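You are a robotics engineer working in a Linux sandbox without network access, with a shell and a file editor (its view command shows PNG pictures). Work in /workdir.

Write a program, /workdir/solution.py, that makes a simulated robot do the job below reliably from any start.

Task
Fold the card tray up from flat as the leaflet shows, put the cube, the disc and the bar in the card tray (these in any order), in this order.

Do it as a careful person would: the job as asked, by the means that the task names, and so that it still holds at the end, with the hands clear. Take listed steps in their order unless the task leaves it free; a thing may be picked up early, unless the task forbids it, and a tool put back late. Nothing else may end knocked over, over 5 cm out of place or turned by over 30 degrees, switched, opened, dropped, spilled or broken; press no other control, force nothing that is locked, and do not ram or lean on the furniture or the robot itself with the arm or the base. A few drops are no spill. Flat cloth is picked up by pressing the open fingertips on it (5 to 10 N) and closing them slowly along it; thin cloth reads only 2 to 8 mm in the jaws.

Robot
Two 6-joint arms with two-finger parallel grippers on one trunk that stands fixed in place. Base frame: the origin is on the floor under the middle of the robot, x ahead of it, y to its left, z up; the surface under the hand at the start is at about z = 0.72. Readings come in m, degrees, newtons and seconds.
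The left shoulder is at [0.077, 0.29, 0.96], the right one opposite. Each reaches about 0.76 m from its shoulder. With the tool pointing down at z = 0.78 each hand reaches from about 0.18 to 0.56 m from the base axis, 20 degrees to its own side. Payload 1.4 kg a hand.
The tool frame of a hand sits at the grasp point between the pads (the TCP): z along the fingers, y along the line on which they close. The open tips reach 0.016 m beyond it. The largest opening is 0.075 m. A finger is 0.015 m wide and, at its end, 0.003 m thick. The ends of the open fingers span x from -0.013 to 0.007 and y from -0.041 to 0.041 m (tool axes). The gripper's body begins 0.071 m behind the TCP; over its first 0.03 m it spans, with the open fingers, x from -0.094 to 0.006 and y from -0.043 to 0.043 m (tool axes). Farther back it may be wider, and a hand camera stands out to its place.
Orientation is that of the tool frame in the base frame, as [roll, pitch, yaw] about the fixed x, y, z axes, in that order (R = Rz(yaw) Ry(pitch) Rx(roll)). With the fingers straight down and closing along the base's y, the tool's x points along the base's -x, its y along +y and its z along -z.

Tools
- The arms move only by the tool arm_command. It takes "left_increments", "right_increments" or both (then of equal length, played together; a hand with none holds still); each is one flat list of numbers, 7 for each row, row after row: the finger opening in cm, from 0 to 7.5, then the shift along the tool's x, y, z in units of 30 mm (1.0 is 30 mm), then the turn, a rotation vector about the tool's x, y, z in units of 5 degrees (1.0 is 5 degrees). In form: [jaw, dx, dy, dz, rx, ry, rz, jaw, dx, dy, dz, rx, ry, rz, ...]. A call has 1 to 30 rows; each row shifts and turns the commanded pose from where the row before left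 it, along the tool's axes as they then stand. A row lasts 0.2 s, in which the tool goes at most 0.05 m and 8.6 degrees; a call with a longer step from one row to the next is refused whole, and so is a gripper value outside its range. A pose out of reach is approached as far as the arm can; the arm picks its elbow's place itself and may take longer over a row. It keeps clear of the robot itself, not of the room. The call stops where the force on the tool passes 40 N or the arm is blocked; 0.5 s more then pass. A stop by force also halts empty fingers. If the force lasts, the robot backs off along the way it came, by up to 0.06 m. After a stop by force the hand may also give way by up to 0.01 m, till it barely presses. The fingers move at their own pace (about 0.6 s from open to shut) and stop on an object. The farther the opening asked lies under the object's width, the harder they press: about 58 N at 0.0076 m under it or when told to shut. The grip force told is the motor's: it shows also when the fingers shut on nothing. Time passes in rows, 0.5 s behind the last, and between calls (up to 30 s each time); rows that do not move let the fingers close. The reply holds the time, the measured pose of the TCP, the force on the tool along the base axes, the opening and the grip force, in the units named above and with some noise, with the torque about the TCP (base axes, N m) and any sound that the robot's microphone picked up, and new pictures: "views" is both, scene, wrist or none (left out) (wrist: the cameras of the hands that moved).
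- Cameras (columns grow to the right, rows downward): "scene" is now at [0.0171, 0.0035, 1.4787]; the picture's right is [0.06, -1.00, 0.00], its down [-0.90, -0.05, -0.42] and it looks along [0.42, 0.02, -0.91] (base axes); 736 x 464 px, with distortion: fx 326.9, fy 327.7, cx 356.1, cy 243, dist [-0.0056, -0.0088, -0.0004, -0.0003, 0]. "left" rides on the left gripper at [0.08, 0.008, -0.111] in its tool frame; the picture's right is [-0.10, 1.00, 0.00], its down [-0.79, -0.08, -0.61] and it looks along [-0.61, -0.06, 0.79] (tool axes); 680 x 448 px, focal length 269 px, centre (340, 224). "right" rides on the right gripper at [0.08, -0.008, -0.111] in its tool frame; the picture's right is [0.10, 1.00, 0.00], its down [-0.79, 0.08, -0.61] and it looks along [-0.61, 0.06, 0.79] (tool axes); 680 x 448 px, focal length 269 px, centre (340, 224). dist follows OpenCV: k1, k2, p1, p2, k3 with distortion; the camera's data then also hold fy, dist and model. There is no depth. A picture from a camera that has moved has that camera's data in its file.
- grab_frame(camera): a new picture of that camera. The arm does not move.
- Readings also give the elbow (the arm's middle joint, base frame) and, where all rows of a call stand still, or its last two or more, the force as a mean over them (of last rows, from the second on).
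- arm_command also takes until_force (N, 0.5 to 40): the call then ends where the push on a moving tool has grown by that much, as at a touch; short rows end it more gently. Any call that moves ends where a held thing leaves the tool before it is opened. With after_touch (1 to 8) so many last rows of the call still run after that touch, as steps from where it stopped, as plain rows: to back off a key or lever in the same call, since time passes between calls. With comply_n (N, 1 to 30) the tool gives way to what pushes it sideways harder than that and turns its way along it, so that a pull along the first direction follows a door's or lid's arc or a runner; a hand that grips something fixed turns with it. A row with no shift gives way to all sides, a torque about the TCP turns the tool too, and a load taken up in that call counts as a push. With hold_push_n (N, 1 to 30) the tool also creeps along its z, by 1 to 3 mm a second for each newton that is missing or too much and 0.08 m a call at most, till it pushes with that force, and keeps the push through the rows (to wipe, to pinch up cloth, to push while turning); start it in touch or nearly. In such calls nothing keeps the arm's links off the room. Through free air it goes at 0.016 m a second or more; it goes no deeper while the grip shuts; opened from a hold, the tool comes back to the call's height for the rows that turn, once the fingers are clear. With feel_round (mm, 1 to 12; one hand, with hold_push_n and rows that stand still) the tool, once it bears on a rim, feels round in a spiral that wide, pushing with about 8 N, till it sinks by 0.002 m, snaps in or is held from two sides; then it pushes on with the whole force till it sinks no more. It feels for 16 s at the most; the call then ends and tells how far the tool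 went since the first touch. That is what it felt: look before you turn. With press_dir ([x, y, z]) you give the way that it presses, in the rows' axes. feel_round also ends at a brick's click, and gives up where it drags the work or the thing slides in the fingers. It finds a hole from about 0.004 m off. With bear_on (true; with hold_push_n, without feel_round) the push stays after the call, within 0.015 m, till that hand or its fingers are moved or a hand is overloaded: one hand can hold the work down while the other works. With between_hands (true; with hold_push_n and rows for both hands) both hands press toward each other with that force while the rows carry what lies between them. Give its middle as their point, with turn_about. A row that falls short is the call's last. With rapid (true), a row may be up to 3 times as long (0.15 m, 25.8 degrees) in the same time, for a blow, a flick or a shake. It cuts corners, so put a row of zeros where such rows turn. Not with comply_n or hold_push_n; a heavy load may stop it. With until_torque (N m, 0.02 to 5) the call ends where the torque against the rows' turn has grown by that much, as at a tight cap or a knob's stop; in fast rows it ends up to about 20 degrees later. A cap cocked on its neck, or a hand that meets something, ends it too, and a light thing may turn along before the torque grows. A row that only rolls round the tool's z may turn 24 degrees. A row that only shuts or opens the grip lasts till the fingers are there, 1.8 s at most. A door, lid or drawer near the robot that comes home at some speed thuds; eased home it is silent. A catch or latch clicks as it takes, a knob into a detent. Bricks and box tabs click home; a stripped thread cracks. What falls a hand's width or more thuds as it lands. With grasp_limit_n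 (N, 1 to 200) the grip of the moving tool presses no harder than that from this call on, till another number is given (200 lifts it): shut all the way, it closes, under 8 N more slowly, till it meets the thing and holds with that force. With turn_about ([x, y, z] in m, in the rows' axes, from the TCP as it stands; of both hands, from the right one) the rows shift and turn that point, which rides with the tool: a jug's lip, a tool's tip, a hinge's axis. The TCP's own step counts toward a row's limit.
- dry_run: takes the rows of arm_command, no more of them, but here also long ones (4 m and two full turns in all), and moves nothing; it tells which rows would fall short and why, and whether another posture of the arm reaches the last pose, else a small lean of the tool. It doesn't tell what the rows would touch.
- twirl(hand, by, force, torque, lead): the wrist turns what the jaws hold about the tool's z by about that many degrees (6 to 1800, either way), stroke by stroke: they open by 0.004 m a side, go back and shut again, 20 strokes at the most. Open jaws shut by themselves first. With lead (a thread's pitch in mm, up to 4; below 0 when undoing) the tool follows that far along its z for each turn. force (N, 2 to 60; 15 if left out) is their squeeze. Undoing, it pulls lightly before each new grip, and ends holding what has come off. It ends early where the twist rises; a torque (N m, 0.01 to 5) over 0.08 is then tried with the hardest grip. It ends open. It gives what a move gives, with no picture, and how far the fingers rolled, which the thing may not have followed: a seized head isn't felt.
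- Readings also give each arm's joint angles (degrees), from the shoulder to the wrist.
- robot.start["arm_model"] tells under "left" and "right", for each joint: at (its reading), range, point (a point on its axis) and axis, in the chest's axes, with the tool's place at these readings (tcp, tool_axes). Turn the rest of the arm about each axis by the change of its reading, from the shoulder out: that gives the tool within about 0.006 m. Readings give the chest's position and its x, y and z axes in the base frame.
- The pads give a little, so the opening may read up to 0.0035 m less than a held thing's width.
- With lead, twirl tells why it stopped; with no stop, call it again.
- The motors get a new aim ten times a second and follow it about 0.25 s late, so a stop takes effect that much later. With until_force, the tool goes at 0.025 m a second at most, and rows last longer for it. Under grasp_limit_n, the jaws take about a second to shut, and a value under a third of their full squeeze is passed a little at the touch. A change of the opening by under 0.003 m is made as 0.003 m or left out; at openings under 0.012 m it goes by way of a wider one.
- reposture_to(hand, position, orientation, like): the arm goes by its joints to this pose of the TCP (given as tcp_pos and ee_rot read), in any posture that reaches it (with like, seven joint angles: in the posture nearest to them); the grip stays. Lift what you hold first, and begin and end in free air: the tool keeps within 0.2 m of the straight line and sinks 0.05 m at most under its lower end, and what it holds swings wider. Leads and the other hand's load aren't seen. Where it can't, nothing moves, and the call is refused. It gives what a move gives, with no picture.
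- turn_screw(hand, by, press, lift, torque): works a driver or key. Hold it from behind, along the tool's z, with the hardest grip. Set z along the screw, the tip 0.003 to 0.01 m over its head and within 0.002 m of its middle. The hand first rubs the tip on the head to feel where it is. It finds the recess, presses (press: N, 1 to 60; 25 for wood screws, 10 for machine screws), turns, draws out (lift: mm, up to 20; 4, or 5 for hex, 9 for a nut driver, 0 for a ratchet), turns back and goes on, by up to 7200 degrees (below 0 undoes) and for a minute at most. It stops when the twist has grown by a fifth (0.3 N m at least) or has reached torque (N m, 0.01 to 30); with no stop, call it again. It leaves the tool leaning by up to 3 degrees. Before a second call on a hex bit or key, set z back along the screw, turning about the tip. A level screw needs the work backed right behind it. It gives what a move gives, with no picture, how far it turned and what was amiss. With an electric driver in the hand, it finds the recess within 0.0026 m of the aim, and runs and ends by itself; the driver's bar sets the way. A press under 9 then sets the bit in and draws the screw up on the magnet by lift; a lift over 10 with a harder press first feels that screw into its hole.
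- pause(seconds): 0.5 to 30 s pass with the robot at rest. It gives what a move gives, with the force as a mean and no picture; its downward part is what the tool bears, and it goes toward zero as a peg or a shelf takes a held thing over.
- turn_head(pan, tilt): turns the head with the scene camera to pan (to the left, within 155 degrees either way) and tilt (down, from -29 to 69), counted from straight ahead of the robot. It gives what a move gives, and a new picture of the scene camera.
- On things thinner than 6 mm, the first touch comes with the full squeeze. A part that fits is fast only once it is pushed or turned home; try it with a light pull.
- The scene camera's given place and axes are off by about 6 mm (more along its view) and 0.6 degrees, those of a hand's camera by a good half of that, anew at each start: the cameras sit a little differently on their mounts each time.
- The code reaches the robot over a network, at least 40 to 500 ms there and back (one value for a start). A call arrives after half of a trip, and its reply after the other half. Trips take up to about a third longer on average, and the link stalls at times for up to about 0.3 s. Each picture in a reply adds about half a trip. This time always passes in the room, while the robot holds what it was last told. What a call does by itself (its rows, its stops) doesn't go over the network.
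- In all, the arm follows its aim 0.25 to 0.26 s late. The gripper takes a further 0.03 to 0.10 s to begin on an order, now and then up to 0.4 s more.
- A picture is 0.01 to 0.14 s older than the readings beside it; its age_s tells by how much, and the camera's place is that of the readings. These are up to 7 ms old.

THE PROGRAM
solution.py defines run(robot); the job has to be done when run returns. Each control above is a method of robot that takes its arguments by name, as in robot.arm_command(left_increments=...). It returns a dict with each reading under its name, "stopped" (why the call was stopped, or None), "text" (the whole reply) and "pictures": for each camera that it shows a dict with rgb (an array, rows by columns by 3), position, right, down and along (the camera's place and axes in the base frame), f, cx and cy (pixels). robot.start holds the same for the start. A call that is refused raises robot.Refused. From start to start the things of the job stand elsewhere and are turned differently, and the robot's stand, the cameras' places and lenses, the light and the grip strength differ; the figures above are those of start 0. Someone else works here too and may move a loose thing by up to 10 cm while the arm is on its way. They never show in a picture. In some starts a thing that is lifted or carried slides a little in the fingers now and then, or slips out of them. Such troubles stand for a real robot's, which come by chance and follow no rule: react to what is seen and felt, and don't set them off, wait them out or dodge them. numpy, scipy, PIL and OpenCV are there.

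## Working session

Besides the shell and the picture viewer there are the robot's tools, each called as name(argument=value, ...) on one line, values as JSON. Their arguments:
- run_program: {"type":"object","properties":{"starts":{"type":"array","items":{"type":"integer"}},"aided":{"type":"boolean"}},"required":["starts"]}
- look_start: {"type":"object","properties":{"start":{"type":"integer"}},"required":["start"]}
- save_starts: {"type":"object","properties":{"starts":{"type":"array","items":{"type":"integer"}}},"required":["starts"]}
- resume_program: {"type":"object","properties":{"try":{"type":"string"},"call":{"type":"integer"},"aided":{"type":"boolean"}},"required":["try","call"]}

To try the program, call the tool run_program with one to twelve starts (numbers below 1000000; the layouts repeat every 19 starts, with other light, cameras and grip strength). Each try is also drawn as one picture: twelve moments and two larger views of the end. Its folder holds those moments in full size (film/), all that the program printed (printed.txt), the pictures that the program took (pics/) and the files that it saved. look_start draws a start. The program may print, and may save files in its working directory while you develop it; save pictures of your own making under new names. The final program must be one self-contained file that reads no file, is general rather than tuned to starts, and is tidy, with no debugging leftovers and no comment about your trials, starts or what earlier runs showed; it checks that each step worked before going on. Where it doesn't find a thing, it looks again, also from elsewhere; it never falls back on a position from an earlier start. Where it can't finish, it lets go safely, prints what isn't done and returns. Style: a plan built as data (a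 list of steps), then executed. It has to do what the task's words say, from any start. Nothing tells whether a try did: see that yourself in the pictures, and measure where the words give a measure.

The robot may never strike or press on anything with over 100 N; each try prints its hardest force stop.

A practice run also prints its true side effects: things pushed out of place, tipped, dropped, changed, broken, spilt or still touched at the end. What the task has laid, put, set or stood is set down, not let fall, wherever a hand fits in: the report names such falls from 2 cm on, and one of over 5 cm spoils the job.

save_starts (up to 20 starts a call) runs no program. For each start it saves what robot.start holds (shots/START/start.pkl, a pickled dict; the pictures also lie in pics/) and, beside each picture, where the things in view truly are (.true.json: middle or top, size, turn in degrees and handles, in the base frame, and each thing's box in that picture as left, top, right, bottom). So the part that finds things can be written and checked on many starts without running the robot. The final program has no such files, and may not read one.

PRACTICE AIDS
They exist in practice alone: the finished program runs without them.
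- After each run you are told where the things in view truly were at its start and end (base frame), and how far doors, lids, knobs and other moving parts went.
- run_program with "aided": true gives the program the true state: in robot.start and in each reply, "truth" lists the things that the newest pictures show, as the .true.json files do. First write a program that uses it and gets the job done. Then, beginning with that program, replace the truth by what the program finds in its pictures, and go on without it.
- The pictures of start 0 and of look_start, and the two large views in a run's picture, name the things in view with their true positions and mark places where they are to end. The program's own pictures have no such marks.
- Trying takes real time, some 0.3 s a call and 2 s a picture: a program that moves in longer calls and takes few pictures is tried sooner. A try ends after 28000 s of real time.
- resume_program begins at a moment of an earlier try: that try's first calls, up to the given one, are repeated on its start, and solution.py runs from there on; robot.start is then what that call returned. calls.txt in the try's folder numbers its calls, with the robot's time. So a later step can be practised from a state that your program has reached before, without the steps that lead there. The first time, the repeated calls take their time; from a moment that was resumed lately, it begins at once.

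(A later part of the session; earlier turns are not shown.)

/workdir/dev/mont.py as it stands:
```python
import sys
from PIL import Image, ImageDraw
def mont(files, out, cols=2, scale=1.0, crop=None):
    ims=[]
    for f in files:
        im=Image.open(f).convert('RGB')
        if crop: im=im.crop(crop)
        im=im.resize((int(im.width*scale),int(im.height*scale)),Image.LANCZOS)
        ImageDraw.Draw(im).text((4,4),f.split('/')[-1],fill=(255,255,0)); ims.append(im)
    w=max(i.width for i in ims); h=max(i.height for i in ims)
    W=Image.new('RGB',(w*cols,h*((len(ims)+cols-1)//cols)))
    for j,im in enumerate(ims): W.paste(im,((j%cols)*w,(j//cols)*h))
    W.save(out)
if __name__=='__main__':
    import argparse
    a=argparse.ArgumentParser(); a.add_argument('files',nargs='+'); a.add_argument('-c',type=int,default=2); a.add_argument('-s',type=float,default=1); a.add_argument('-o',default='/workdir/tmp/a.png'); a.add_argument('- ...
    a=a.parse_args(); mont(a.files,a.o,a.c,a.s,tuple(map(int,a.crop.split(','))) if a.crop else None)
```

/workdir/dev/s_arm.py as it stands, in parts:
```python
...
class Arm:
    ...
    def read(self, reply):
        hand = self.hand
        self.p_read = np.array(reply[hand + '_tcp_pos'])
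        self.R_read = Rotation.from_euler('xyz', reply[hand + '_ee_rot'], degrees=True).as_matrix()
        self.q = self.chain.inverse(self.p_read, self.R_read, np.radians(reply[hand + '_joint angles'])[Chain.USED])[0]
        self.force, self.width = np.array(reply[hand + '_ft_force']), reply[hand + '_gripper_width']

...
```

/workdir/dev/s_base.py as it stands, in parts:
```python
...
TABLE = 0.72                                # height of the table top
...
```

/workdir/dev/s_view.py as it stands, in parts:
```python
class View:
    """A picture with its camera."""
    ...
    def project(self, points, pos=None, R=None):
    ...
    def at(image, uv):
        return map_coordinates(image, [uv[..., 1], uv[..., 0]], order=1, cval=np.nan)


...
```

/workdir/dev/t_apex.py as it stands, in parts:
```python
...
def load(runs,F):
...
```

run_program(starts=[0,1,2,3,4,5,6,7,8,9], aided=true)

```text
start 0: the program ran to its end; ended at 3 s after 1 calls; force stops 0; side effects: none; picture: runs/056_start0/film.png
truly, at the start (base frame, m): card tray middle [0.326, -0.109, 0.721], turned -165.0 degrees; cube middle [0.438, 0.164, 0.736], turned 66.0 degrees; card tray inside top [0.327, -0.113, 0.723], turned -165.0 degrees; disc middle [0.531, 0.146, 0.73], turned 163.0 degrees; bar middle [0.557, 0.08, 0.729], turned 144.0 degrees; card tray front wall middle [0.303, -0.024, 0.721], turned to 0.0 degrees (shut 90.0, open 0.0); card tray back wall middle [0.348, -0.195, 0.721], turned to 0.0 degrees (shut 90.0, open 0.0); card tray right outer wall middle [0.205, -0.141, 0.721], turned to 0.0 degrees (shut 90.0, open 0.0); card tray left outer wall middle [0.446, -0.077, 0.721], turned to 0.0 degrees (shut 90.0, open 0.0); card tray right front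 ear middle [0.185, -0.057, 0.721], turned to 0.0 degrees (shut 90.0, open 0.0); card tray left front ear middle [0.421, 0.006, 0.721], turned to 0.0 degrees (shut 90.0, open 0.0); card tray right wall top middle [0.176, -0.149, 0.721], turned to 0.0 degrees (shut 90.0, open 0.0); card tray left wall top middle [0.475, -0.07, 0.721], turned to 0.0 degrees (shut 90.0, open 0.0); card tray right back ear middle [0.23, -0.225, 0.721], turned to 0.0 degrees (shut 90.0, open 0.0); card tray left back ear middle [0.466, -0.162, 0.721], turned to 0.0 degrees (shut 90.0, open 0.0); card tray right inner wall middle [0.147, -0.157, 0.721], turned to 0.0 degrees (shut 90.0, open 0.0)
truly, at the end (base frame, m): card tray middle [0.326, -0.109, 0.721], turned -165.0 degrees; cube middle [0.438, 0.164, 0.736], turned 66.0 degrees; card tray inside top [0.327, -0.113, 0.723], turned -165.0 degrees; disc middle [0.531, 0.146, 0.73], turned 163.0 degrees; bar middle [0.557, 0.08, 0.729], turned 144.0 degrees; card tray right back ear middle [0.23, -0.225, 0.721], turned to 0.0 degrees (shut 90.0, open 0.0); black hose plug middle [0.174, -0.518, 0.727], turned 45.0 degrees; card tray back wall middle [0.348, -0.195, 0.721], turned to 0.0 degrees (shut 90.0, open 0.0); red hose plug middle [0.148, -0.558, 0.727], turned 45.0 degrees; card tray front wall middle [0.303, -0.024, 0.721], turned to 0.0 degrees (shut 90.0, open 0.0); card tray right outer wall middle [0.205, -0.141, 0.721], turned to 0.0 degrees (shut 90.0, open 0.0); card tray right wall top middle [0.176, -0.149, 0.721], turned to 0.0 degrees (shut 90.0, open 0.0); card tray right inner wall middle [0.147, -0.157, 0.721], turned to 0.0 degrees (shut 90.0, open 0.0); card tray left front ear middle [0.421, 0.006, 0.721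], turned to 0.0 degrees (shut 90.0, open 0.0); yellow hose plug middle [0.115, -0.592, 0.727], turned 45.0 degrees; card tray right front ear middle [0.185, -0.057, 0.721], turned to 0.0 degrees (shut 90.0, open 0.0)
truly, parts that move: card tray front wall turns from 90 (shut) to 0 (open) degrees: 0 at the start, 0 to 0 on the way, 0 at the end; card tray back wall turns from 90 (shut) to 0 (open) degrees: 0 at the start, 0 to 0 on the way, 0 at the end; card tray right outer wall turns from 90 (shut) to 0 (open) degrees: 0 at the start, 0 to 0 on the way, 0 at the end; card tray left outer wall turns from 90 (shut) to 0 (open) degrees: 0 at the start, 0 to 0 on the way, 0 at the end; card tray right front ear turns from 90 (shut) to 0 (open) degrees: 0 at the start, 0 to 0 on the way, 0 at the end; card tray left front ear turns from 90 (shut) to 0 (open) degrees: 0 at the start, 0 to 0 on the way, 0 at the end; card tray right wall top turns from 90 (shut) to 0 (open) degrees: 0 at the start, 0 to 0 on the way, 0 at the end; card tray left wall top turns from 90 (shut) to 0 (open) degrees: 0 at the start, 0 to 0 on the way, 0 at the end

start 1: the program ran to its end; ended at 2 s after 1 calls; force stops 0; side effects: none; picture: runs/056_start1/film.png
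truly, at the start (base frame, m): card tray middle [0.28, -0.202, 0.721], turned -126.0 degrees; cube middle [0.539, -0.014, 0.736], turned -85.0 degrees; card tray inside top [0.283, -0.204, 0.723], turned -126.0 degrees; disc middle [0.577, 0.087, 0.73], turned 7.0 degrees; bar middle [0.469, 0.1, 0.729], turned -22.0 degrees; card tray left front ear middle [0.282, -0.052, 0.721], turned to 0.0 degrees (shut 90.0, open 0.0); card tray left inner wall middle [0.388, -0.053, 0.721], turned to 0.0 degrees (shut 90.0, open 0.0); card tray back wall middle [0.352, -0.254, 0.721], turned to 0.0 degrees (shut 90.0, open 0.0); card tray left wall top middle [0.371, -0.076, 0.721], turned to 0.0 degrees (shut 90.0, open 0.0); card tray left outer wall middle [0.354, -0.101, 0.721], turned to 0.0 degrees (shut 90.0, open 0.0); card tray right back ear middle [0.279, -0.352, 0.721], turned to 0.0 degrees (shut 90.0, open 0.0); card tray right outer wall middle [0.207, -0.303, 0.721], turned to 0.0 degrees (shut 90.0, open 0.0); card tray left back ear middle [0.422, -0.154, 0.721], turned to 0.0 degrees (shut 90.0, open 0.0); card tray front wall middle [0.209, -0.15, 0.721], turned to 0.0 degrees (shut 90.0, open 0.0); card tray right wall top middle [0.189, -0.327, 0.721], turned to 0.0 degrees (shut 90.0, open 0.0); leaflet middle [0.577, -0.252, 0.853], turned -118.0 degrees
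truly, at the end (base frame, m): card tray middle [0.28, -0.202, 0.721], turned -126.0 degrees; cube middle [0.539, -0.014, 0.736], turned -85.0 degrees; card tray inside top [0.283, -0.204, 0.723], turned -126.0 degrees; disc middle [0.577, 0.087, 0.73], turned 7.0 degrees; bar middle [0.469, 0.1, 0.729], turned -22.0 degrees; card tray right back ear middle [0.279, -0.352, 0.721], turned to 0.0 degrees (shut 90.0, open 0.0); card tray right wall top middle [0.189, -0.327, 0.721], turned to 0.0 degrees (shut 90.0, open 0.0); card tray right outer wall middle [0.207, -0.303, 0.721], turned to 0.0 degrees (shut 90.0, open 0.0); card tray right inner wall middle [0.172, -0.351, 0.721], turned to 0.0 degrees (shut 90.0, open 0.0); card tray back wall middle [0.352, -0.254, 0.721], turned to 0.0 degrees (shut 90.0, open 0.0); card tray right front ear middle [0.138, -0.25, 0.721], turned to 0.0 degrees (shut 90.0, open 0.0); card tray front wall middle [0.209, -0.15, 0.721], turned to 0.0 degrees (shut 90.0, open 0.0); black hose plug middle [0.139, -0.553, 0.727], turned 45.0 degrees; card tray left front ear middle [0.282, -0.052, 0.721], turned to 0.0 degrees (shut 90.0, open 0.0); card tray left back ear middle [0.422, -0.154, 0.721], turned to 0.0 degrees (shut 90.0, open 0.0); card tray left outer wall middle [0.354, -0.101, 0.721], turned to 0.0 degrees (shut 90.0, open 0.0)
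truly, parts that move: card tray left front ear turns from 90 (shut) to 0 (open) degrees: 0 at the start, 0 to 0 on the way, 0 at the end; card tray left inner wall turns from 90 (shut) to 0 (open) degrees: 0 at the start, 0 to 0 on the way, 0 at the end; card tray back wall turns from 90 (shut) to 0 (open) degrees: 0 at the start, 0 to 0 on the way, 0 at the end; card tray left wall top turns from 90 (shut) to 0 (open) degrees: 0 at the start, 0 to 0 on the way, 0 at the end; card tray left outer wall turns from 90 (shut) to 0 (open) degrees: 0 at the start, 0 to 0 on the way, 0 at the end; card tray right back ear turns from 90 (shut) to 0 (open) degrees: 0 at the start, 0 to 0 on the way, 0 at the end; card tray right outer wall turns from 90 (shut) to 0 (open) degrees: 0 at the start, 0 to 0 on the way, 0 at the end; card tray left back ear turns from 90 (shut) to 0 (open) degrees: 0 at the start, 0 to 0 on the way, 0 at the end

start 2: the program ran to its end; ended at 3 s after 1 calls; force stops 0; side effects: none; picture: runs/056_start2/film.png
truly, at the start (base frame, m): card tray middle [0.429, -0.195, 0.721], turned -111.0 degrees; cube middle [0.526, 0.097, 0.736], turned -98.0 degrees; card tray inside top [0.433, -0.197, 0.723], turned -111.0 degrees; disc middle [0.707, 0.04, 0.73], turned -138.0 degrees; bar middle [0.657, 0.102, 0.729], turned -77.0 degrees; card tray front wall middle [0.347, -0.164, 0.721], turned to 0.0 degrees (shut 90.0, open 0.0); card tray left front ear middle [0.392, -0.05, 0.721], turned to 0.0 degrees (shut 90.0, open 0.0); card tray right front ear middle [0.305, -0.278, 0.721], turned to 0.0 degrees (shut 90.0, open 0.0); card tray left inner wall middle [0.495, -0.023, 0.721], turned to 0.0 degrees (shut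 90.0, open 0.0); card tray left wall top middle [0.484, -0.05, 0.721], turned to 0.0 degrees (shut 90.0, open 0.0); card tray right outer wall middle [0.385, -0.312, 0.721], turned to 0.0 degrees (shut 90.0, open 0.0); card tray left outer wall middle [0.474, -0.078, 0.721], turned to 0.0 degrees (shut 90.0, open 0.0); card tray right wall top middle [0.374, -0.34, 0.721], turned to 0.0 degrees (shut 90.0, open 0.0); card tray right inner wall middle [0.364, -0.367, 0.721], turned to 0.0 degrees (shut 90.0, open 0.0); card tray back wall middle [0.512, -0.226, 0.721], turned to 0.0 degrees (shut 90.0, open 0.0); card tray right back ear middle [0.467, -0.34, 0.721], turned to 0.0 degrees (shut 90.0, open 0.0)
truly, at the end (base frame, m): card tray middle [0.429, -0.195, 0.721], turned -111.0 degrees; cube middle [0.526, 0.097, 0.736], turned -98.0 degrees; card tray inside top [0.433, -0.197, 0.723], turned -111.0 degrees; disc middle [0.707, 0.04, 0.73], turned -138.0 degrees; bar middle [0.657, 0.102, 0.729], turned -77.0 degrees; card tray right front ear middle [0.305, -0.278, 0.721], turned to 0.0 degrees (shut 90.0, open 0.0); black air hose middle [0.147, -0.421, 0.724]; card tray right inner wall middle [0.364, -0.367, 0.721], turned to 0.0 degrees (shut 90.0, open 0.0); card tray right wall top middle [0.374, -0.34, 0.721], turned to 0.0 degrees (shut 90.0, open 0.0); card tray right outer wall middle [0.385, -0.312, 0.721], turned to 0.0 degrees (shut 90.0, open 0.0); black hose plug middle [0.245, -0.518, 0.727], turned 45.0 degrees; red air hose middle [0.114, -0.453, 0.724]; red hose plug middle [0.219, -0.558, 0.727], turned 45.0 degrees; yellow air hose middle [0.081, -0.486, 0.724]; card tray front wall middle [0.347, -0.164, 0.721], turned to 0.0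 degrees (shut 90.0, open 0.0); card tray right back ear middle [0.467, -0.34, 0.721], turned to 0.0 degrees (shut 90.0, open 0.0)
truly, parts that move: card tray front wall turns from 90 (shut) to 0 (open) degrees: 0 at the start, 0 to 0 on the way, 0 at the end; card tray left front ear turns from 90 (shut) to 0 (open) degrees: 0 at the start, 0 to 0 on the way, 0 at the end; card tray right front ear turns from 90 (shut) to 0 (open) degrees: 0 at the start, 0 to 0 on the way, 0 at the end; card tray left inner wall turns from 90 (shut) to 0 (open) degrees: 0 at the start, 0 to 0 on the way, 0 at the end; card tray left wall top turns from 90 (shut) to 0 (open) degrees: 0 at the start, 0 to 0 on the way, 0 at the end; card tray right outer wall turns from 90 (shut) to 0 (open) degrees: 0 at the start, 0 to 0 on the way, 0 at the end; card tray left outer wall turns from 90 (shut) to 0 (open) degrees: 0 at the start, 0 to 0 on the way, 0 at the end; card tray right wall top turns from 90 (shut) to 0 (open) degrees: 0 at the start, 0 to 0 on the way, 0 at the end

start 3: the program ran to its end; ended at 2 s after 1 calls; force stops 0; side effects: none; picture: runs/056_start3/film.png
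truly, at the start (base frame, m): card tray middle [0.375, -0.205, 0.721], turned -137.0 degrees; cube middle [0.636, 0.042, 0.736], turned -165.0 degrees; card tray inside top [0.378, -0.208, 0.723], turned -137.0 degrees; disc middle [0.692, -0.086, 0.73], turned 39.0 degrees; bar middle [0.54, 0.105, 0.729], turned 127.0 degrees; card tray back wall middle [0.436, -0.269, 0.721], turned to 0.0 degrees (shut 90.0, open 0.0); card tray front wall middle [0.315, -0.141, 0.721], turned to 0.0 degrees (shut 90.0, open 0.0); card tray left outer wall middle [0.466, -0.119, 0.721], turned to 0.0 degrees (shut 90.0, open 0.0); card tray right outer wall middle [0.284, -0.291, 0.721], turned to 0.0 degrees (shut 90.0, open 0.0); card tray left back ear middle [0.523, -0.184, 0.721], turned to 0.0 degrees (shut 90.0, open 0.0); card tray right back ear middle [0.346, -0.352, 0.721], turned to 0.0 degrees (shut 90.0, open 0.0); card tray left wall top middle [0.488, -0.099, 0.721], turned to 0.0 degrees (shut 90.0, open 0.0); card tray left front ear middle [0.404, -0.058, 0.721], turned to 0.0 degrees (shut 90.0, open 0.0); card tray right wall top middle [0.262, -0.311, 0.721], turned to 0.0 degrees (shut 90.0, open 0.0); card tray right front ear middle [0.227, -0.226, 0.721], turned to 0.0 degrees (shut 90.0, open 0.0); card tray left inner wall middle [0.509, -0.079, 0.721], turned to 0.0 degrees (shut 90.0, open 0.0)
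truly, at the end (base frame, m): card tray middle [0.375, -0.205, 0.721], turned -137.0 degrees; cube middle [0.636, 0.042, 0.736], turned -165.0 degrees; card tray inside top [0.378, -0.208, 0.723], turned -137.0 degrees; disc middle [0.692, -0.086, 0.73], turned 39.0 degrees; bar middle [0.54, 0.105, 0.729], turned 127.0 degrees; card tray right inner wall middle [0.241, -0.331, 0.721], turned to 0.0 degrees (shut 90.0, open 0.0); card tray right wall top middle [0.262, -0.311, 0.721], turned to 0.0 degrees (shut 90.0, open 0.0); card tray right outer wall middle [0.284, -0.291, 0.721], turned to 0.0 degrees (shut 90.0, open 0.0); card tray right back ear middle [0.346, -0.352, 0.721], turned to 0.0 degrees (shut 90.0, open 0.0); card tray right front ear middle [0.227, -0.226, 0.721], turned to 0.0 degrees (shut 90.0, open 0.0); black air hose middle [0.147, -0.491, 0.724]; card tray back wall middle [0.436, -0.269, 0.721], turned to 0.0 degrees (shut 90.0, open 0.0); red air hose middle [0.114, -0.524, 0.724]; black hose plug middle [0.245, -0.589, 0.727], turned 45.0 degrees; card tray front wall middle [0.315, -0.141, 0.721], turned to 0.0 degrees (shut 90.0, open 0.0); yellow air hose middle [0.081, -0.557, 0.724]
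truly, parts that move: card tray back wall turns from 90 (shut) to 0 (open) degrees: 0 at the start, 0 to 0 on the way, 0 at the end; card tray front wall turns from 90 (shut) to 0 (open) degrees: 0 at the start, 0 to 0 on the way, 0 at the end; card tray left outer wall turns from 90 (shut) to 0 (open) degrees: 0 at the start, 0 to 0 on the way, 0 at the end; card tray right outer wall turns from 90 (shut) to 0 (open) degrees: 0 at the start, 0 to 0 on the way, 0 at the end; card tray left back ear turns from 90 (shut) to 0 (open) degrees: 0 at the start, 0 to 0 on the way, 0 at the end; card tray right back ear turns from 90 (shut) to 0 (open) degrees: 0 at the start, 0 to 0 on the way, 0 at the end; card tray left wall top turns from 90 (shut) to 0 (open) degrees: 0 at the start, 0 to 0 on the way, 0 at the end; card tray left front ear turns from 90 (shut) to 0 (open) degrees: 0 at the start, 0 to 0 on the way, 0 at the end

start 4: the program ran to its end; ended at 2 s after 1 calls; force stops 0; side effects: none; picture: runs/056_start4/film.png
truly, at the start (base frame, m): card tray middle [0.345, -0.142, 0.721], turned -100.0 degrees; cube middle [0.575, 0.168, 0.736], turned -15.0 degrees; card tray inside top [0.349, -0.143, 0.723], turned -100.0 degrees; disc middle [0.558, 0.042, 0.73], turned 167.0 degrees; bar middle [0.501, 0.132, 0.729], turned 168.0 degrees; card tray left inner wall middle [0.377, 0.039, 0.721], turned to 0.0 degrees (shut 90.0, open 0.0); card tray front wall middle [0.258, -0.126, 0.721], turned to 0.0 degrees (shut 90.0, open 0.0); card tray left front ear middle [0.281, -0.006, 0.721], turned to 0.0 degrees (shut 90.0, open 0.0); card tray left wall top middle [0.372, 0.011, 0.721], turned to 0.0 degrees (shut 90.0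, open 0.0); card tray right front ear middle [0.238, -0.247, 0.721], turned to 0.0 degrees (shut 90.0, open 0.0); card tray right outer wall middle [0.323, -0.265, 0.721], turned to 0.0 degrees (shut 90.0, open 0.0); card tray left outer wall middle [0.367, -0.019, 0.721], turned to 0.0 degrees (shut 90.0, open 0.0); card tray back wall middle [0.432, -0.157, 0.721], turned to 0.0 degrees (shut 90.0, open 0.0); card tray right wall top middle [0.318, -0.294, 0.721], turned to 0.0 degrees (shut 90.0, open 0.0); card tray right back ear middle [0.409, -0.277, 0.721], turned to 0.0 degrees (shut 90.0, open 0.0); card tray right inner wall middle [0.313, -0.323, 0.721], turned to 0.0 degrees (shut 90.0, open 0.0)
truly, at the end (base frame, m): card tray middle [0.345, -0.142, 0.721], turned -100.0 degrees; cube middle [0.575, 0.168, 0.736], turned -15.0 degrees; card tray inside top [0.349, -0.143, 0.723], turned -100.0 degrees; disc middle [0.558, 0.042, 0.73], turned 167.0 degrees; bar middle [0.501, 0.132, 0.729], turned 168.0 degrees; card tray right inner wall middle [0.313, -0.323, 0.721], turned to 0.0 degrees (shut 90.0, open 0.0); card tray right wall top middle [0.318, -0.294, 0.721], turned to 0.0 degrees (shut 90.0, open 0.0); card tray right front ear middle [0.238, -0.247, 0.721], turned to 0.0 degrees (shut 90.0, open 0.0); card tray right outer wall middle [0.323, -0.265, 0.721], turned to 0.0 degrees (shut 90.0, open 0.0); card tray right back ear middle [0.409, -0.277, 0.721], turned to 0.0 degrees (shut 90.0, open 0.0); card tray left inner wall middle [0.377, 0.039, 0.721], turned to 0.0 degrees (shut 90.0, open 0.0); card tray left front ear middle [0.281, -0.006, 0.721], turned to 0.0 degrees (shut 90.0, open 0.0); card tray left wall top middle [0.372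, 0.011, 0.721], turned to 0.0 degrees (shut 90.0, open 0.0); black air hose middle [0.076, -0.491, 0.724]; black hose plug middle [0.174, -0.589, 0.727], turned 45.0 degrees; card tray left outer wall middle [0.367, -0.019, 0.721], turned to 0.0 degrees (shut 90.0, open 0.0)
truly, parts that move: card tray left inner wall turns from 90 (shut) to 0 (open) degrees: 0 at the start, 0 to 0 on the way, 0 at the end; card tray front wall turns from 90 (shut) to 0 (open) degrees: 0 at the start, 0 to 0 on the way, 0 at the end; card tray left front ear turns from 90 (shut) to 0 (open) degrees: 0 at the start, 0 to 0 on the way, 0 at the end; card tray left wall top turns from 90 (shut) to 0 (open) degrees: 0 at the start, 0 to 0 on the way, 0 at the end; card tray right front ear turns from 90 (shut) to 0 (open) degrees: 0 at the start, 0 to 0 on the way, 0 at the end; card tray right outer wall turns from 90 (shut) to 0 (open) degrees: 0 at the start, 0 to 0 on the way, 0 at the end; card tray left outer wall turns from 90 (shut) to 0 (open) degrees: 0 at the start, 0 to 0 on the way, 0 at the end; card tray back wall turns from 90 (shut) to 0 (open) degrees: 0 at the start, 0 to 0 on the way, 0 at the end

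start 5: the program ran to its end; ended at 3 s after 1 calls; force stops 0; side effects: none; picture: runs/056_start5/film.png
truly, at the start (base frame, m): card tray middle [0.341, -0.108, 0.721], turned -114.0 degrees; cube middle [0.679, -0.058, 0.736], turned -138.0 degrees; card tray inside top [0.345, -0.11, 0.723], turned -114.0 degrees; disc middle [0.563, 0.054, 0.73], turned 159.0 degrees; bar middle [0.652, 0.169, 0.729], turned 110.0 degrees; card tray left front ear middle [0.313, 0.039, 0.721], turned to 0.0 degrees (shut 90.0, open 0.0); card tray left inner wall middle [0.417, 0.059, 0.721], turned to 0.0 degrees (shut 90.0, open 0.0); card tray left wall top middle [0.405, 0.033, 0.721], turned to 0.0 degrees (shut 90.0, open 0.0); card tray left outer wall middle [0.393, 0.005, 0.721], turned to 0.0 degrees (shut 90.0, open 0.0); card tray right outer wall middle [0.289, -0.222, 0.721], turned to 0.0 degrees (shut 90.0, open 0.0); card tray front wall middle [0.261, -0.072, 0.721], turned to 0.0 degrees (shut 90.0, open 0.0); card tray right front ear middle [0.212, -0.184, 0.721], turned to 0.0 degrees (shut 90.0, open 0.0); card tray right wall top middle [0.277, -0.249, 0.721], turned to 0.0 degrees (shut 90.0, open 0.0); card tray back wall middle [0.421, -0.145, 0.721], turned to 0.0 degrees (shut 90.0, open 0.0); card tray right back ear middle [0.37, -0.255, 0.721], turned to 0.0 degrees (shut 90.0, open 0.0); card tray right inner wall middle [0.265, -0.276, 0.721], turned to 0.0 degrees (shut 90.0, open 0.0)
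truly, at the end (base frame, m): card tray middle [0.341, -0.108, 0.721], turned -114.0 degrees; cube middle [0.679, -0.058, 0.736], turned -138.0 degrees; card tray inside top [0.345, -0.11, 0.723], turned -114.0 degrees; disc middle [0.563, 0.054, 0.73], turned 159.0 degrees; bar middle [0.652, 0.169, 0.729], turned 110.0 degrees; card tray right inner wall middle [0.265, -0.276, 0.721], turned to 0.0 degrees (shut 90.0, open 0.0); card tray right wall top middle [0.277, -0.249, 0.721], turned to 0.0 degrees (shut 90.0, open 0.0); card tray right outer wall middle [0.289, -0.222, 0.721], turned to 0.0 degrees (shut 90.0, open 0.0); black hose plug middle [0.174, -0.518, 0.727], turned 45.0 degrees; card tray right back ear middle [0.37, -0.255, 0.721], turned to 0.0 degrees (shut 90.0, open 0.0); card tray left front ear middle [0.313, 0.039, 0.721], turned to 0.0 degrees (shut 90.0, open 0.0); card tray right front ear middle [0.212, -0.184, 0.721], turned to 0.0 degrees (shut 90.0, open 0.0); card tray left inner wall middle [0.417, 0.059, 0.721], turned to 0.0 degrees (shut 90.0, open 0.0); leaflet middle [0.527, -0.32, 0.853], turned -138.0 degrees; red hose plug middle [0.148, -0.558, 0.727], turned 45.0 degrees; card tray left wall top middle [0.405, 0.033, 0.721], turned to 0.0 degrees (shut 90.0, open 0.0)
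truly, parts that move: card tray left front ear turns from 90 (shut) to 0 (open) degrees: 0 at the start, 0 to 0 on the way, 0 at the end; card tray left inner wall turns from 90 (shut) to 0 (open) degrees: 0 at the start, 0 to 0 on the way, 0 at the end; card tray left wall top turns from 90 (shut) to 0 (open) degrees: 0 at the start, 0 to 0 on the way, 0 at the end; card tray left outer wall turns from 90 (shut) to 0 (open) degrees: 0 at the start, 0 to 0 on the way, 0 at the end; card tray right outer wall turns from 90 (shut) to 0 (open) degrees: 0 at the start, 0 to 0 on the way, 0 at the end; card tray front wall turns from 90 (shut) to 0 (open) degrees: 0 at the start, 0 to 0 on the way, 0 at the end; card tray right front ear turns from 90 (shut) to 0 (open) degrees: 0 at the start, 0 to 0 on the way, 0 at the end; card tray right wall top turns from 90 (shut) to 0 (open) degrees: 0 at the start, 0 to 0 on the way, 0 at the end

start 6: the program ran to its end; ended at 3 s after 1 calls; force stops 0; side effects: none; picture: runs/056_start6/film.png
truly, at the start (base frame, m): card tray middle [0.404, -0.052, 0.721], turned -149.0 degrees; cube middle [0.55, 0.197, 0.736], turned -84.0 degrees; card tray inside top [0.406, -0.055, 0.723], turned -149.0 degrees; disc middle [0.613, 0.104, 0.73], turned 138.0 degrees; bar middle [0.645, 0.204, 0.729], turned 64.0 degrees; card tray right outer wall middle [0.297, -0.116, 0.721], turned to 0.0 degrees (shut 90.0, open 0.0); card tray right wall top middle [0.271, -0.131, 0.721], turned to 0.0 degrees (shut 90.0, open 0.0); card tray right inner wall middle [0.246, -0.146, 0.721], turned to 0.0 degrees (shut 90.0, open 0.0); card tray right back ear middle [0.344, -0.189, 0.721], turned to 0.0 degrees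 (shut 90.0, open 0.0); card tray right front ear middle [0.255, -0.04, 0.721], turned to 0.0 degrees (shut 90.0, open 0.0); card tray back wall middle [0.449, -0.127, 0.721], turned to 0.0 degrees (shut 90.0, open 0.0); card tray front wall middle [0.359, 0.024, 0.721], turned to 0.0 degrees (shut 90.0, open 0.0); card tray left front ear middle [0.465, 0.085, 0.721], turned to 0.0 degrees (shut 90.0, open 0.0); card tray left outer wall middle [0.512, 0.012, 0.721], turned to 0.0 degrees (shut 90.0, open 0.0); card tray left back ear middle [0.553, -0.064, 0.721], turned to 0.0 degrees (shut 90.0, open 0.0); card tray left wall top middle [0.537, 0.028, 0.721], turned to 0.0 degrees (shut 90.0, open 0.0)
truly, at the end (base frame, m): card tray middle [0.404, -0.052, 0.721], turned -149.0 degrees; cube middle [0.55, 0.197, 0.736], turned -84.0 degrees; card tray inside top [0.406, -0.055, 0.723], turned -149.0 degrees; disc middle [0.613, 0.104, 0.73], turned 138.0 degrees; bar middle [0.645, 0.204, 0.729], turned 64.0 degrees; black hose plug middle [0.21, -0.483, 0.727], turned 45.0 degrees; red hose plug middle [0.183, -0.523, 0.727], turned 45.0 degrees; card tray right back ear middle [0.344, -0.189, 0.721], turned to 0.0 degrees (shut 90.0, open 0.0); card tray front wall middle [0.359, 0.024, 0.721], turned to 0.0 degrees (shut 90.0, open 0.0); card tray right inner wall middle [0.246, -0.146, 0.721], turned to 0.0 degrees (shut 90.0, open 0.0); yellow hose plug middle [0.15, -0.556, 0.727], turned 45.0 degrees; card tray left front ear middle [0.465, 0.085, 0.721], turned to 0.0 degrees (shut 90.0, open 0.0); card tray right wall top middle [0.271, -0.131, 0.721], turned to 0.0 degrees (shut 90.0, open 0.0); card tray right front ear middle [0.255, -0.04, 0.721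], turned to 0.0 degrees (shut 90.0, open 0.0); card tray right outer wall middle [0.297, -0.116, 0.721], turned to 0.0 degrees (shut 90.0, open 0.0); card tray back wall middle [0.449, -0.127, 0.721], turned to 0.0 degrees (shut 90.0, open 0.0)
truly, parts that move: card tray right outer wall turns from 90 (shut) to 0 (open) degrees: 0 at the start, 0 to 0 on the way, 0 at the end; card tray right wall top turns from 90 (shut) to 0 (open) degrees: 0 at the start, 0 to 0 on the way, 0 at the end; card tray right inner wall turns from 90 (shut) to 0 (open) degrees: 0 at the start, 0 to 0 on the way, 0 at the end; card tray right back ear turns from 90 (shut) to 0 (open) degrees: 0 at the start, 0 to 0 on the way, 0 at the end; card tray right front ear turns from 90 (shut) to 0 (open) degrees: 0 at the start, 0 to 0 on the way, 0 at the end; card tray back wall turns from 90 (shut) to 0 (open) degrees: 0 at the start, 0 to 0 on the way, 0 at the end; card tray front wall turns from 90 (shut) to 0 (open) degrees: 0 at the start, 0 to 0 on the way, 0 at the end; card tray left front ear turns from 90 (shut) to 0 (open) degrees: 0 at the start, 0 to 0 on the way, 0 at the end

start 7: the program ran to its end; ended at 3 s after 1 calls; force stops 0; side effects: none; picture: runs/056_start7/film.png
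truly, at the start (base frame, m): card tray middle [0.305, -0.135, 0.721], turned -102.0 degrees; cube middle [0.416, 0.142, 0.736], turned -155.0 degrees; card tray inside top [0.308, -0.136, 0.723], turned -102.0 degrees; disc middle [0.509, 0.099, 0.73], turned 11.0 degrees; bar middle [0.584, 0.133, 0.729], turned 64.0 degrees; card tray left inner wall middle [0.343, 0.045, 0.721], turned to 0.0 degrees (shut 90.0, open 0.0); card tray left wall top middle [0.336, 0.017, 0.721], turned to 0.0 degrees (shut 90.0, open 0.0); card tray left outer wall middle [0.33, -0.013, 0.721], turned to 0.0 degrees (shut 90.0, open 0.0); card tray back wall middle [0.391, -0.153, 0.721], turned to 0.0 degrees (shut 90.0, open 0.0); card tray front wall middle [0.218, -0.117, 0.721], turned to 0.0 degrees (shut 90.0, open 0.0); card tray left front ear middle [0.245, 0.002, 0.721], turned to 0.0 degrees (shut 90.0, open 0.0); card tray left back ear middle [0.415, -0.033, 0.721], turned to 0.0 degrees (shut 90.0, open 0.0); card tray right outer wall middle [0.279, -0.257, 0.721], turned to 0.0 degrees (shut 90.0, open 0.0); card tray right back ear middle [0.364, -0.272, 0.721], turned to 0.0 degrees (shut 90.0, open 0.0); card tray right front ear middle [0.194, -0.236, 0.721], turned to 0.0 degrees (shut 90.0, open 0.0); card tray right wall top middle [0.273, -0.286, 0.721], turned to 0.0 degrees (shut 90.0, open 0.0)
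truly, at the end (base frame, m): card tray middle [0.305, -0.135, 0.721], turned -102.0 degrees; cube middle [0.416, 0.142, 0.736], turned -155.0 degrees; card tray inside top [0.308, -0.136, 0.723], turned -102.0 degrees; disc middle [0.509, 0.099, 0.73], turned 11.0 degrees; bar middle [0.584, 0.133, 0.729], turned 64.0 degrees; card tray right inner wall middle [0.266, -0.315, 0.721], turned to 0.0 degrees (shut 90.0, open 0.0); card tray right wall top middle [0.273, -0.286, 0.721], turned to 0.0 degrees (shut 90.0, open 0.0); card tray right outer wall middle [0.279, -0.257, 0.721], turned to 0.0 degrees (shut 90.0, open 0.0); card tray right front ear middle [0.194, -0.236, 0.721], turned to 0.0 degrees (shut 90.0, open 0.0); card tray right back ear middle [0.364, -0.272, 0.721], turned to 0.0 degrees (shut 90.0, open 0.0); black hose plug middle [0.174, -0.518, 0.727], turned 45.0 degrees; card tray left inner wall middle [0.343, 0.045, 0.721], turned to 0.0 degrees (shut 90.0, open 0.0); card tray left wall top middle [0.336, 0.017, 0.721], turned to 0.0 degrees (shut 90.0, open 0.0); card tray left front ear middle [0.245, 0.002, 0.721], turned to 0.0 degrees (shut 90.0, open 0.0); red hose plug middle [0.148, -0.558, 0.727], turned 45.0 degrees; card tray left outer wall middle [0.33, -0.013, 0.721], turned to 0.0 degrees (shut 90.0, open 0.0)
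truly, parts that move: card tray left inner wall turns from 90 (shut) to 0 (open) degrees: 0 at the start, 0 to 0 on the way, 0 at the end; card tray left wall top turns from 90 (shut) to 0 (open) degrees: 0 at the start, 0 to 0 on the way, 0 at the end; card tray left outer wall turns from 90 (shut) to 0 (open) degrees: 0 at the start, 0 to 0 on the way, 0 at the end; card tray back wall turns from 90 (shut) to 0 (open) degrees: 0 at the start, 0 to 0 on the way, 0 at the end; card tray front wall turns from 90 (shut) to 0 (open) degrees: 0 at the start, 0 to 0 on the way, 0 at the end; card tray left front ear turns from 90 (shut) to 0 (open) degrees: 0 at the start, 0 to 0 on the way, 0 at the end; card tray left back ear turns from 90 (shut) to 0 (open) degrees: 0 at the start, 0 to 0 on the way, 0 at the end; card tray right outer wall turns from 90 (shut) to 0 (open) degrees: 0 at the start, 0 to 0 on the way, 0 at the end

start 8: the program ran to its end; ended at 3 s after 1 calls; force stops 0; side effects: none; picture: runs/056_start8/film.png
truly, at the start (base frame, m): card tray middle [0.332, -0.21, 0.721], turned -168.0 degrees; cube middle [0.449, -0.019, 0.736], turned -158.0 degrees; card tray inside top [0.333, -0.214, 0.723], turned -168.0 degrees; disc middle [0.633, -0.083, 0.73], turned -103.0 degrees; bar middle [0.725, -0.117, 0.729], turned 109.0 degrees; card tray back wall middle [0.35, -0.296, 0.721], turned to 0.0 degrees (shut 90.0, open 0.0); card tray right back ear middle [0.231, -0.32, 0.721], turned to 0.0 degrees (shut 90.0, open 0.0); card tray right outer wall middle [0.21, -0.235, 0.721], turned to 0.0 degrees (shut 90.0, open 0.0); card tray right wall top middle [0.181, -0.242, 0.721], turned to 0.0 degrees (shut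 90.0, open 0.0); card tray front wall middle [0.314, -0.123, 0.721], turned to 0.0 degrees (shut 90.0, open 0.0); card tray left back ear middle [0.469, -0.269, 0.721], turned to 0.0 degrees (shut 90.0, open 0.0); card tray left outer wall middle [0.454, -0.184, 0.721], turned to 0.0 degrees (shut 90.0, open 0.0); card tray right inner wall middle [0.152, -0.248, 0.721], turned to 0.0 degrees (shut 90.0, open 0.0); card tray right front ear middle [0.195, -0.15, 0.721], turned to 0.0 degrees (shut 90.0, open 0.0); card tray left wall top middle [0.484, -0.178, 0.721], turned to 0.0 degrees (shut 90.0, open 0.0); card tray left front ear middle [0.434, -0.1, 0.721], turned to 0.0 degrees (shut 90.0, open 0.0)
truly, at the end (base frame, m): card tray middle [0.332, -0.21, 0.721], turned -168.0 degrees; cube middle [0.449, -0.019, 0.736], turned -158.0 degrees; card tray inside top [0.333, -0.214, 0.723], turned -168.0 degrees; disc middle [0.633, -0.083, 0.73], turned -103.0 degrees; bar middle [0.725, -0.117, 0.729], turned 109.0 degrees; card tray right back ear middle [0.231, -0.32, 0.721], turned to 0.0 degrees (shut 90.0, open 0.0); card tray back wall middle [0.35, -0.296, 0.721], turned to 0.0 degrees (shut 90.0, open 0.0); card tray right outer wall middle [0.21, -0.235, 0.721], turned to 0.0 degrees (shut 90.0, open 0.0); card tray right wall top middle [0.181, -0.242, 0.721], turned to 0.0 degrees (shut 90.0, open 0.0); card tray right inner wall middle [0.152, -0.248, 0.721], turned to 0.0 degrees (shut 90.0, open 0.0); black air hose middle [0.111, -0.527, 0.724]; card tray right front ear middle [0.195, -0.15, 0.721], turned to 0.0 degrees (shut 90.0, open 0.0); card tray left back ear middle [0.469, -0.269, 0.721], turned to 0.0 degrees (shut 90.0, open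 0.0); card tray front wall middle [0.314, -0.123, 0.721], turned to 0.0 degrees (shut 90.0, open 0.0); black hose plug middle [0.21, -0.624, 0.727], turned 45.0 degrees; red air hose middle [0.078, -0.559, 0.724]
truly, parts that move: card tray back wall turns from 90 (shut) to 0 (open) degrees: 0 at the start, 0 to 0 on the way, 0 at the end; card tray right back ear turns from 90 (shut) to 0 (open) degrees: 0 at the start, 0 to 0 on the way, 0 at the end; card tray right outer wall turns from 90 (shut) to 0 (open) degrees: 0 at the start, 0 to 0 on the way, 0 at the end; card tray right wall top turns from 90 (shut) to 0 (open) degrees: 0 at the start, 0 to 0 on the way, 0 at the end; card tray front wall turns from 90 (shut) to 0 (open) degrees: 0 at the start, 0 to 0 on the way, 0 at the end; card tray left back ear turns from 90 (shut) to 0 (open) degrees: 0 at the start, 0 to 0 on the way, 0 at the end; card tray left outer wall turns from 90 (shut) to 0 (open) degrees: 0 at the start, 0 to 0 on the way, 0 at the end; card tray right inner wall turns from 90 (shut) to 0 (open) degrees: 0 at the start, 0 to 0 on the way, 0 at the end

start 9: the program ran to its end; ended at 2 s after 1 calls; force stops 0; side effects: none; picture: runs/056_start9/film.png
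truly, at the start (base frame, m): card tray middle [0.442, -0.201, 0.721], turned -99.0 degrees; cube middle [0.531, 0.044, 0.736], turned 74.0 degrees; card tray inside top [0.446, -0.202, 0.723], turned -99.0 degrees; disc middle [0.392, 0.056, 0.73], turned -127.0 degrees; bar middle [0.65, -0.151, 0.729], turned 107.0 degrees; card tray front wall middle [0.355, -0.187, 0.721], turned to 0.0 degrees (shut 90.0, open 0.0); card tray right front ear middle [0.337, -0.308, 0.721], turned to 0.0 degrees (shut 90.0, open 0.0); card tray right outer wall middle [0.422, -0.325, 0.721], turned to 0.0 degrees (shut 90.0, open 0.0); card tray left front ear middle [0.377, -0.067, 0.721], turned to 0.0 degrees (shut 90.0, open 0.0); card tray right wall top middle [0.417, -0.354, 0.721], turned to 0.0 degrees (shut 90.0, open 0.0); card tray back wall middle [0.529, -0.215, 0.721], turned to 0.0 degrees (shut 90.0, open 0.0); card tray left outer wall middle [0.463, -0.078, 0.721], turned to 0.0 degrees (shut 90.0, open 0.0); card tray right inner wall middle [0.413, -0.383, 0.721], turned to 0.0 degrees (shut 90.0, open 0.0); card tray right back ear middle [0.508, -0.336, 0.721], turned to 0.0 degrees (shut 90.0, open 0.0); card tray left wall top middle [0.468, -0.048, 0.721], turned to 0.0 degrees (shut 90.0, open 0.0); card tray left back ear middle [0.548, -0.095, 0.721], turned to 0.0 degrees (shut 90.0, open 0.0)
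truly, at the end (base frame, m): card tray middle [0.442, -0.201, 0.721], turned -99.0 degrees; cube middle [0.531, 0.044, 0.736], turned 74.0 degrees; card tray inside top [0.446, -0.202, 0.723], turned -99.0 degrees; disc middle [0.392, 0.056, 0.73], turned -127.0 degrees; bar middle [0.65, -0.151, 0.729], turned 107.0 degrees; card tray right front ear middle [0.337, -0.308, 0.721], turned to 0.0 degrees (shut 90.0, open 0.0); card tray right inner wall middle [0.413, -0.383, 0.721], turned to 0.0 degrees (shut 90.0, open 0.0); card tray right wall top middle [0.417, -0.354, 0.721], turned to 0.0 degrees (shut 90.0, open 0.0); card tray right outer wall middle [0.422, -0.325, 0.721], turned to 0.0 degrees (shut 90.0, open 0.0); card tray front wall middle [0.355, -0.187, 0.721], turned to 0.0 degrees (shut 90.0, open 0.0); leaflet middle [0.551, -0.474, 0.853], turned -145.0 degrees; card tray right back ear middle [0.508, -0.336, 0.721], turned to 0.0 degrees (shut 90.0, open 0.0); black air hose middle [0.04, -0.527, 0.724]; black hose plug middle [0.139, -0.624, 0.727], turned 45.0 degrees; card tray left front ear middle [0.377, -0.067, 0.721], turned to 0.0 degrees (shut 90.0, open 0.0); card tray left inner wall middle [0.472, -0.019, 0.721], turned to 0.0 degrees (shut 90.0, open 0.0)
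truly, parts that move: card tray front wall turns from 90 (shut) to 0 (open) degrees: 0 at the start, 0 to 0 on the way, 0 at the end; card tray right front ear turns from 90 (shut) to 0 (open) degrees: 0 at the start, 0 to 0 on the way, 0 at the end; card tray right outer wall turns from 90 (shut) to 0 (open) degrees: 0 at the start, 0 to 0 on the way, 0 at the end; card tray left front ear turns from 90 (shut) to 0 (open) degrees: 0 at the start, 0 to 0 on the way, 0 at the end; card tray right wall top turns from 90 (shut) to 0 (open) degrees: 0 at the start, 0 to 0 on the way, 0 at the end; card tray back wall turns from 90 (shut) to 0 (open) degrees: 0 at the start, 0 to 0 on the way, 0 at the end; card tray left outer wall turns from 90 (shut) to 0 (open) degrees: 0 at the start, 0 to 0 on the way, 0 at the end; card tray right inner wall turns from 90 (shut) to 0 (open) degrees: 0 at the start, 0 to 0 on the way, 0 at the end
```

```bash
cd /workdir; ls runs/056_start0/pics; python dev/mont.py runs/056_start{0,1,2,3,5,8}/pics/*scene.png -c 3 -s 1.0 --crop 180,0,680,380
```

```text
000_left.json
000_left.png
000_right.json
000_right.png
000_scene.json
000_scene.png
001_scene.json
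001_scene.png
```

```bash
cd /workdir; python dev/mont.py runs/056_start{0,1,2,3,5,8}/pics/001_scene.png -c 3 -s 1.0 --crop 180,0,680,380
```

```text
(no output)
```

View /workdir/tmp/a.png

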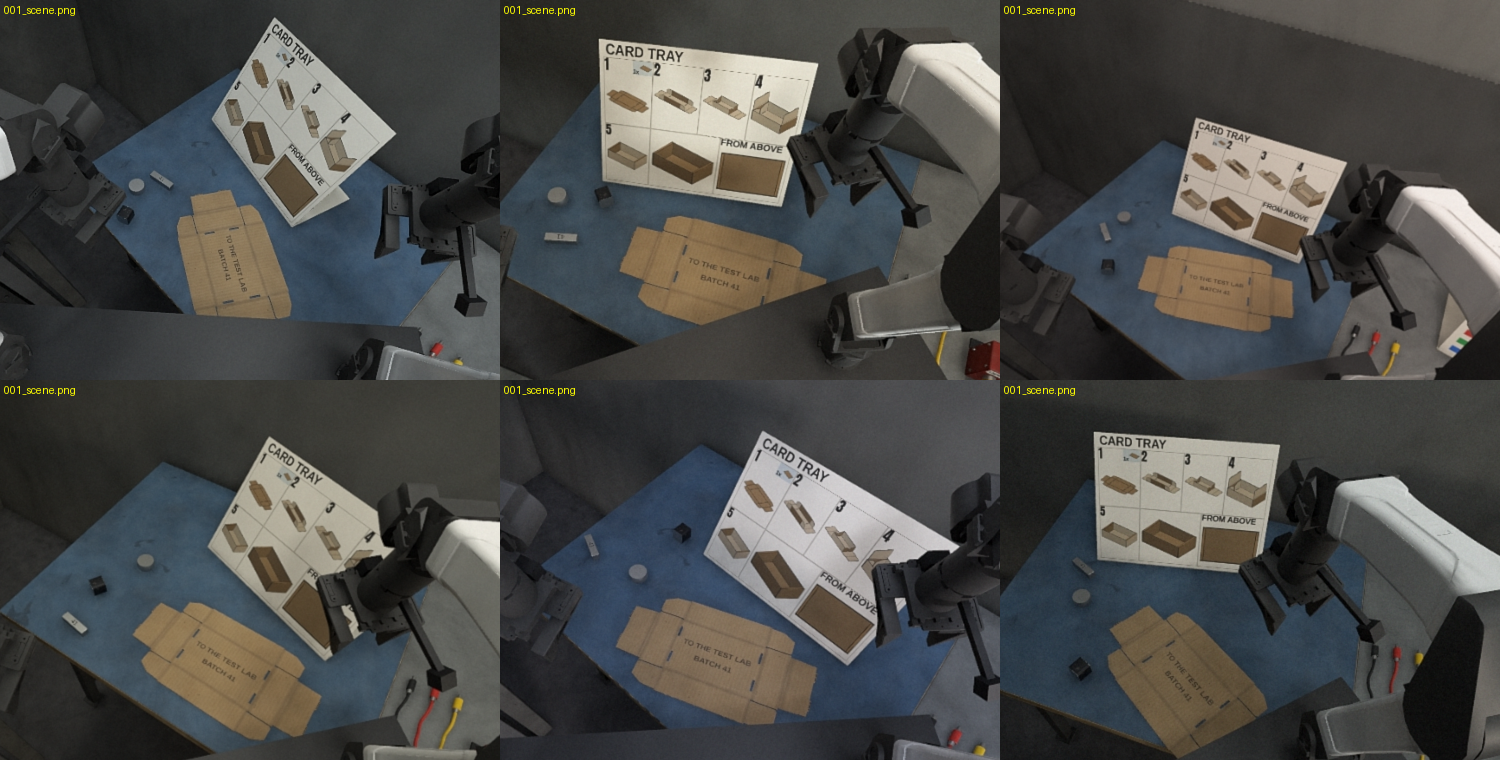

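```bash
cd /workdir; ls runs | head -14; ls runs/001*/pics | grep png | head -40; python - <<'E'
import pickle
for n in range(19):
    d=pickle.load(open(f'/workdir/shots/{n}/start.pkl','rb')); print(n, d['head pan, tilt'], end='; ')
E
python dev/mont.py shots/{18,6,16,11}/pics/*scene.png -c 2 -s 1.0 --crop 0,0,736,400
```

```text
002_start7
003_start13
003_start4
004_start4
005_start4
006_start4
007_start4
008_start4
009_start4
010_start4
011_start4
012_start4
013_start4
014_start10
0 [3.2, 64.9]; 1 [-18.8, 62.8]; 2 [-9.4, 53.9]; 3 [-12.1, 58.0]; 4 [-2.5, 64.2]; 5 [-3.6, 61.5]; 6 [-4.1, 61.6]; 7 [-10.1, 65.4]; 8 [-26.5, 56.8]; 9 [-18.9, 51.2]; 10 [-2.4, 59.0]; 11 [0.4, 61.1]; 12 [-23.8, 60.2]; 13 [0.9, 61.3]; 14 [-2.2, 60.5]; 15 [-7.0, 60.0]; 16 [-8.0, 57.4]; 17 [-3.3, 67.3]; 18 [15.2, 64.0]; ls: cannot access 'runs/001*/pics': No such file or directory
```

View /workdir/tmp/a.png

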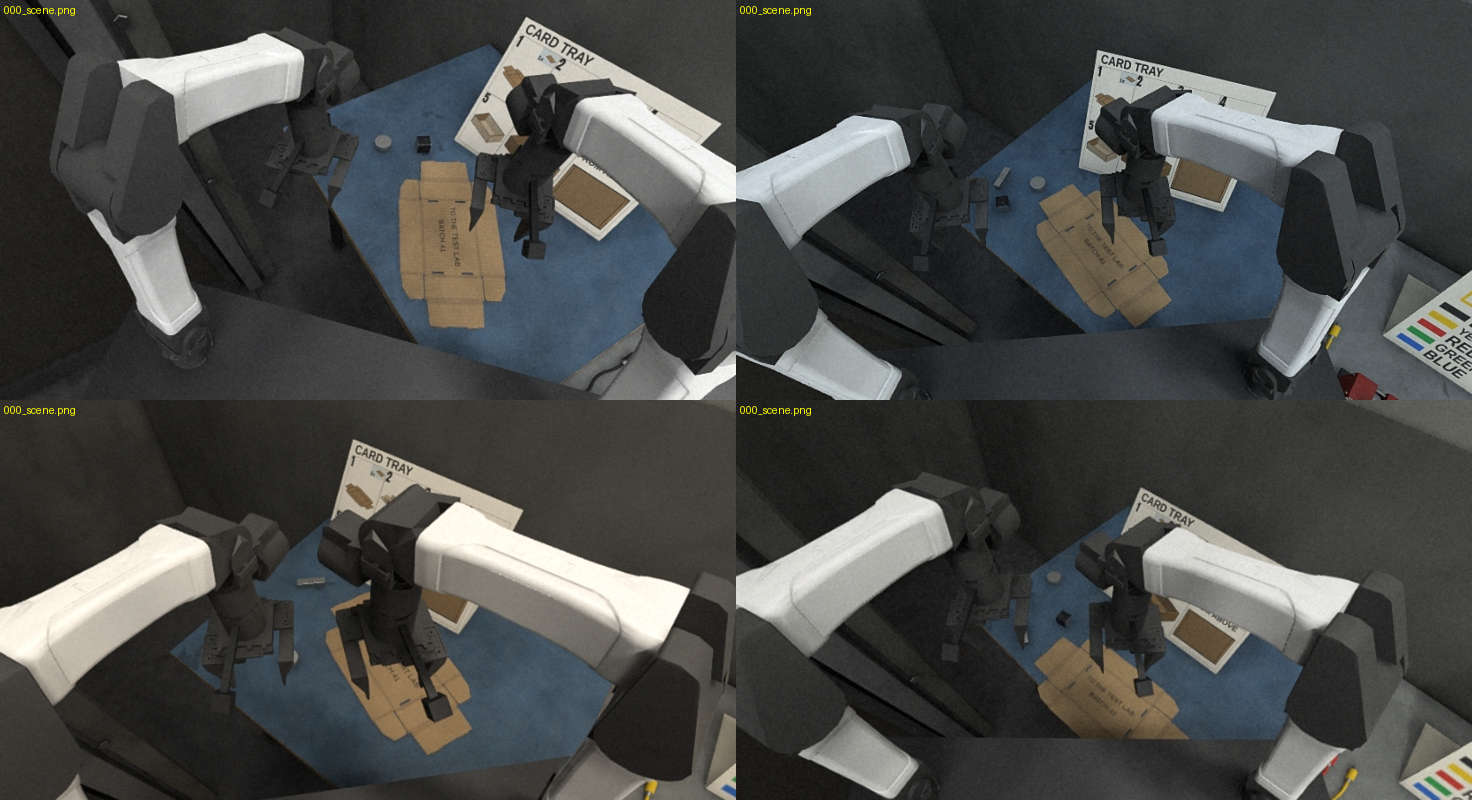

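```bash
cd /workdir/dev; cat > t_room.py <<'E'
import pickle,numpy as np,cv2
exec(open('s_base.py').read()); exec(open('s_view.py').read())
def ray(v,uv,z):
    d=v.R@np.array([*((np.array(uv)-v.c)/v.f),1]); return v.pos+d*(z-v.pos[2])/d[2]
np.set_printoptions(precision=3,suppress=True)
V={n:View(pickle.load(open(f'/workdir/shots/{n}/start.pkl','rb'))['pictures']['scene']) for n in range(19)}
for n,uv in ((18,(268,285)),(6,(240,335)),(11,(255,328))):
    print(n,'foot',ray(V[n],uv,0))
# table near edge: min of x-y over blue; left edge: max of x+y ; right edge: min x+y ; far: max x-y
for n,v in V.items():
    g=np.arange(-0.2,1.3,0.004); x,y=np.meshgrid(g,g-0.7,indexing='ij')
    hue=np.nan_to_num(v.at(v.hue,v.project(np.stack([x,y,x*0+TABLE],-1))))
    m=cv2.morphologyEx((hue<-0.15).astype(np.uint8),cv2.MORPH_OPEN,np.ones((5,5)))>0
    print(n,'x-y',np.percentile((x-y)[m],[0.1,99.9]),'x+y',np.percentile((x+y)[m],[0.1,99.9]))
E
python t_room.py
```

```text
18 foot [0.429 0.503 0.   ]
6 foot [0.398 0.477 0.   ]
11 foot [0.381 0.476 0.   ]
0 x-y [0.204 1.156] x+y [-0.24   0.896]
1 x-y [0.224 1.196] x+y [-0.272  0.812]
2 x-y [0.269 1.22 ] x+y [-0.212  0.964]
3 x-y [0.328 1.284] x+y [-0.202  0.892]
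4 x-y [1.089 1.179] x+y [-0.319 -0.169]
5 x-y [0.204 1.196] x+y [-0.296  0.912]
6 x-y [0.208 1.118] x+y [-0.212  1.008]
7 x-y [0.204 1.096] x+y [-0.216  0.88 ]
8 x-y [0.336 1.3  ] x+y [-0.292  0.824]
9 x-y [0.284 1.268] x+y [-0.416  0.78 ]
10 x-y [0.348 1.34 ] x+y [-0.208  1.   ]
11 x-y [0.188 1.096] x+y [-0.24   0.888]
12 x-y [0.288 1.26 ] x+y [-0.197  0.832]
13 x-y [0.276 1.236] x+y [-0.272  0.904]
14 x-y [0.188 1.168] x+y [-0.244  0.844]
15 x-y [0.352 1.264] x+y [-0.276  0.896]
16 x-y [0.208 0.968] x+y [-0.276  0.884]
17 x-y [0.264 1.232] x+y [-0.26  0.8 ]
18 x-y [0.26  1.212] x+y [-0.144  1.024]
```

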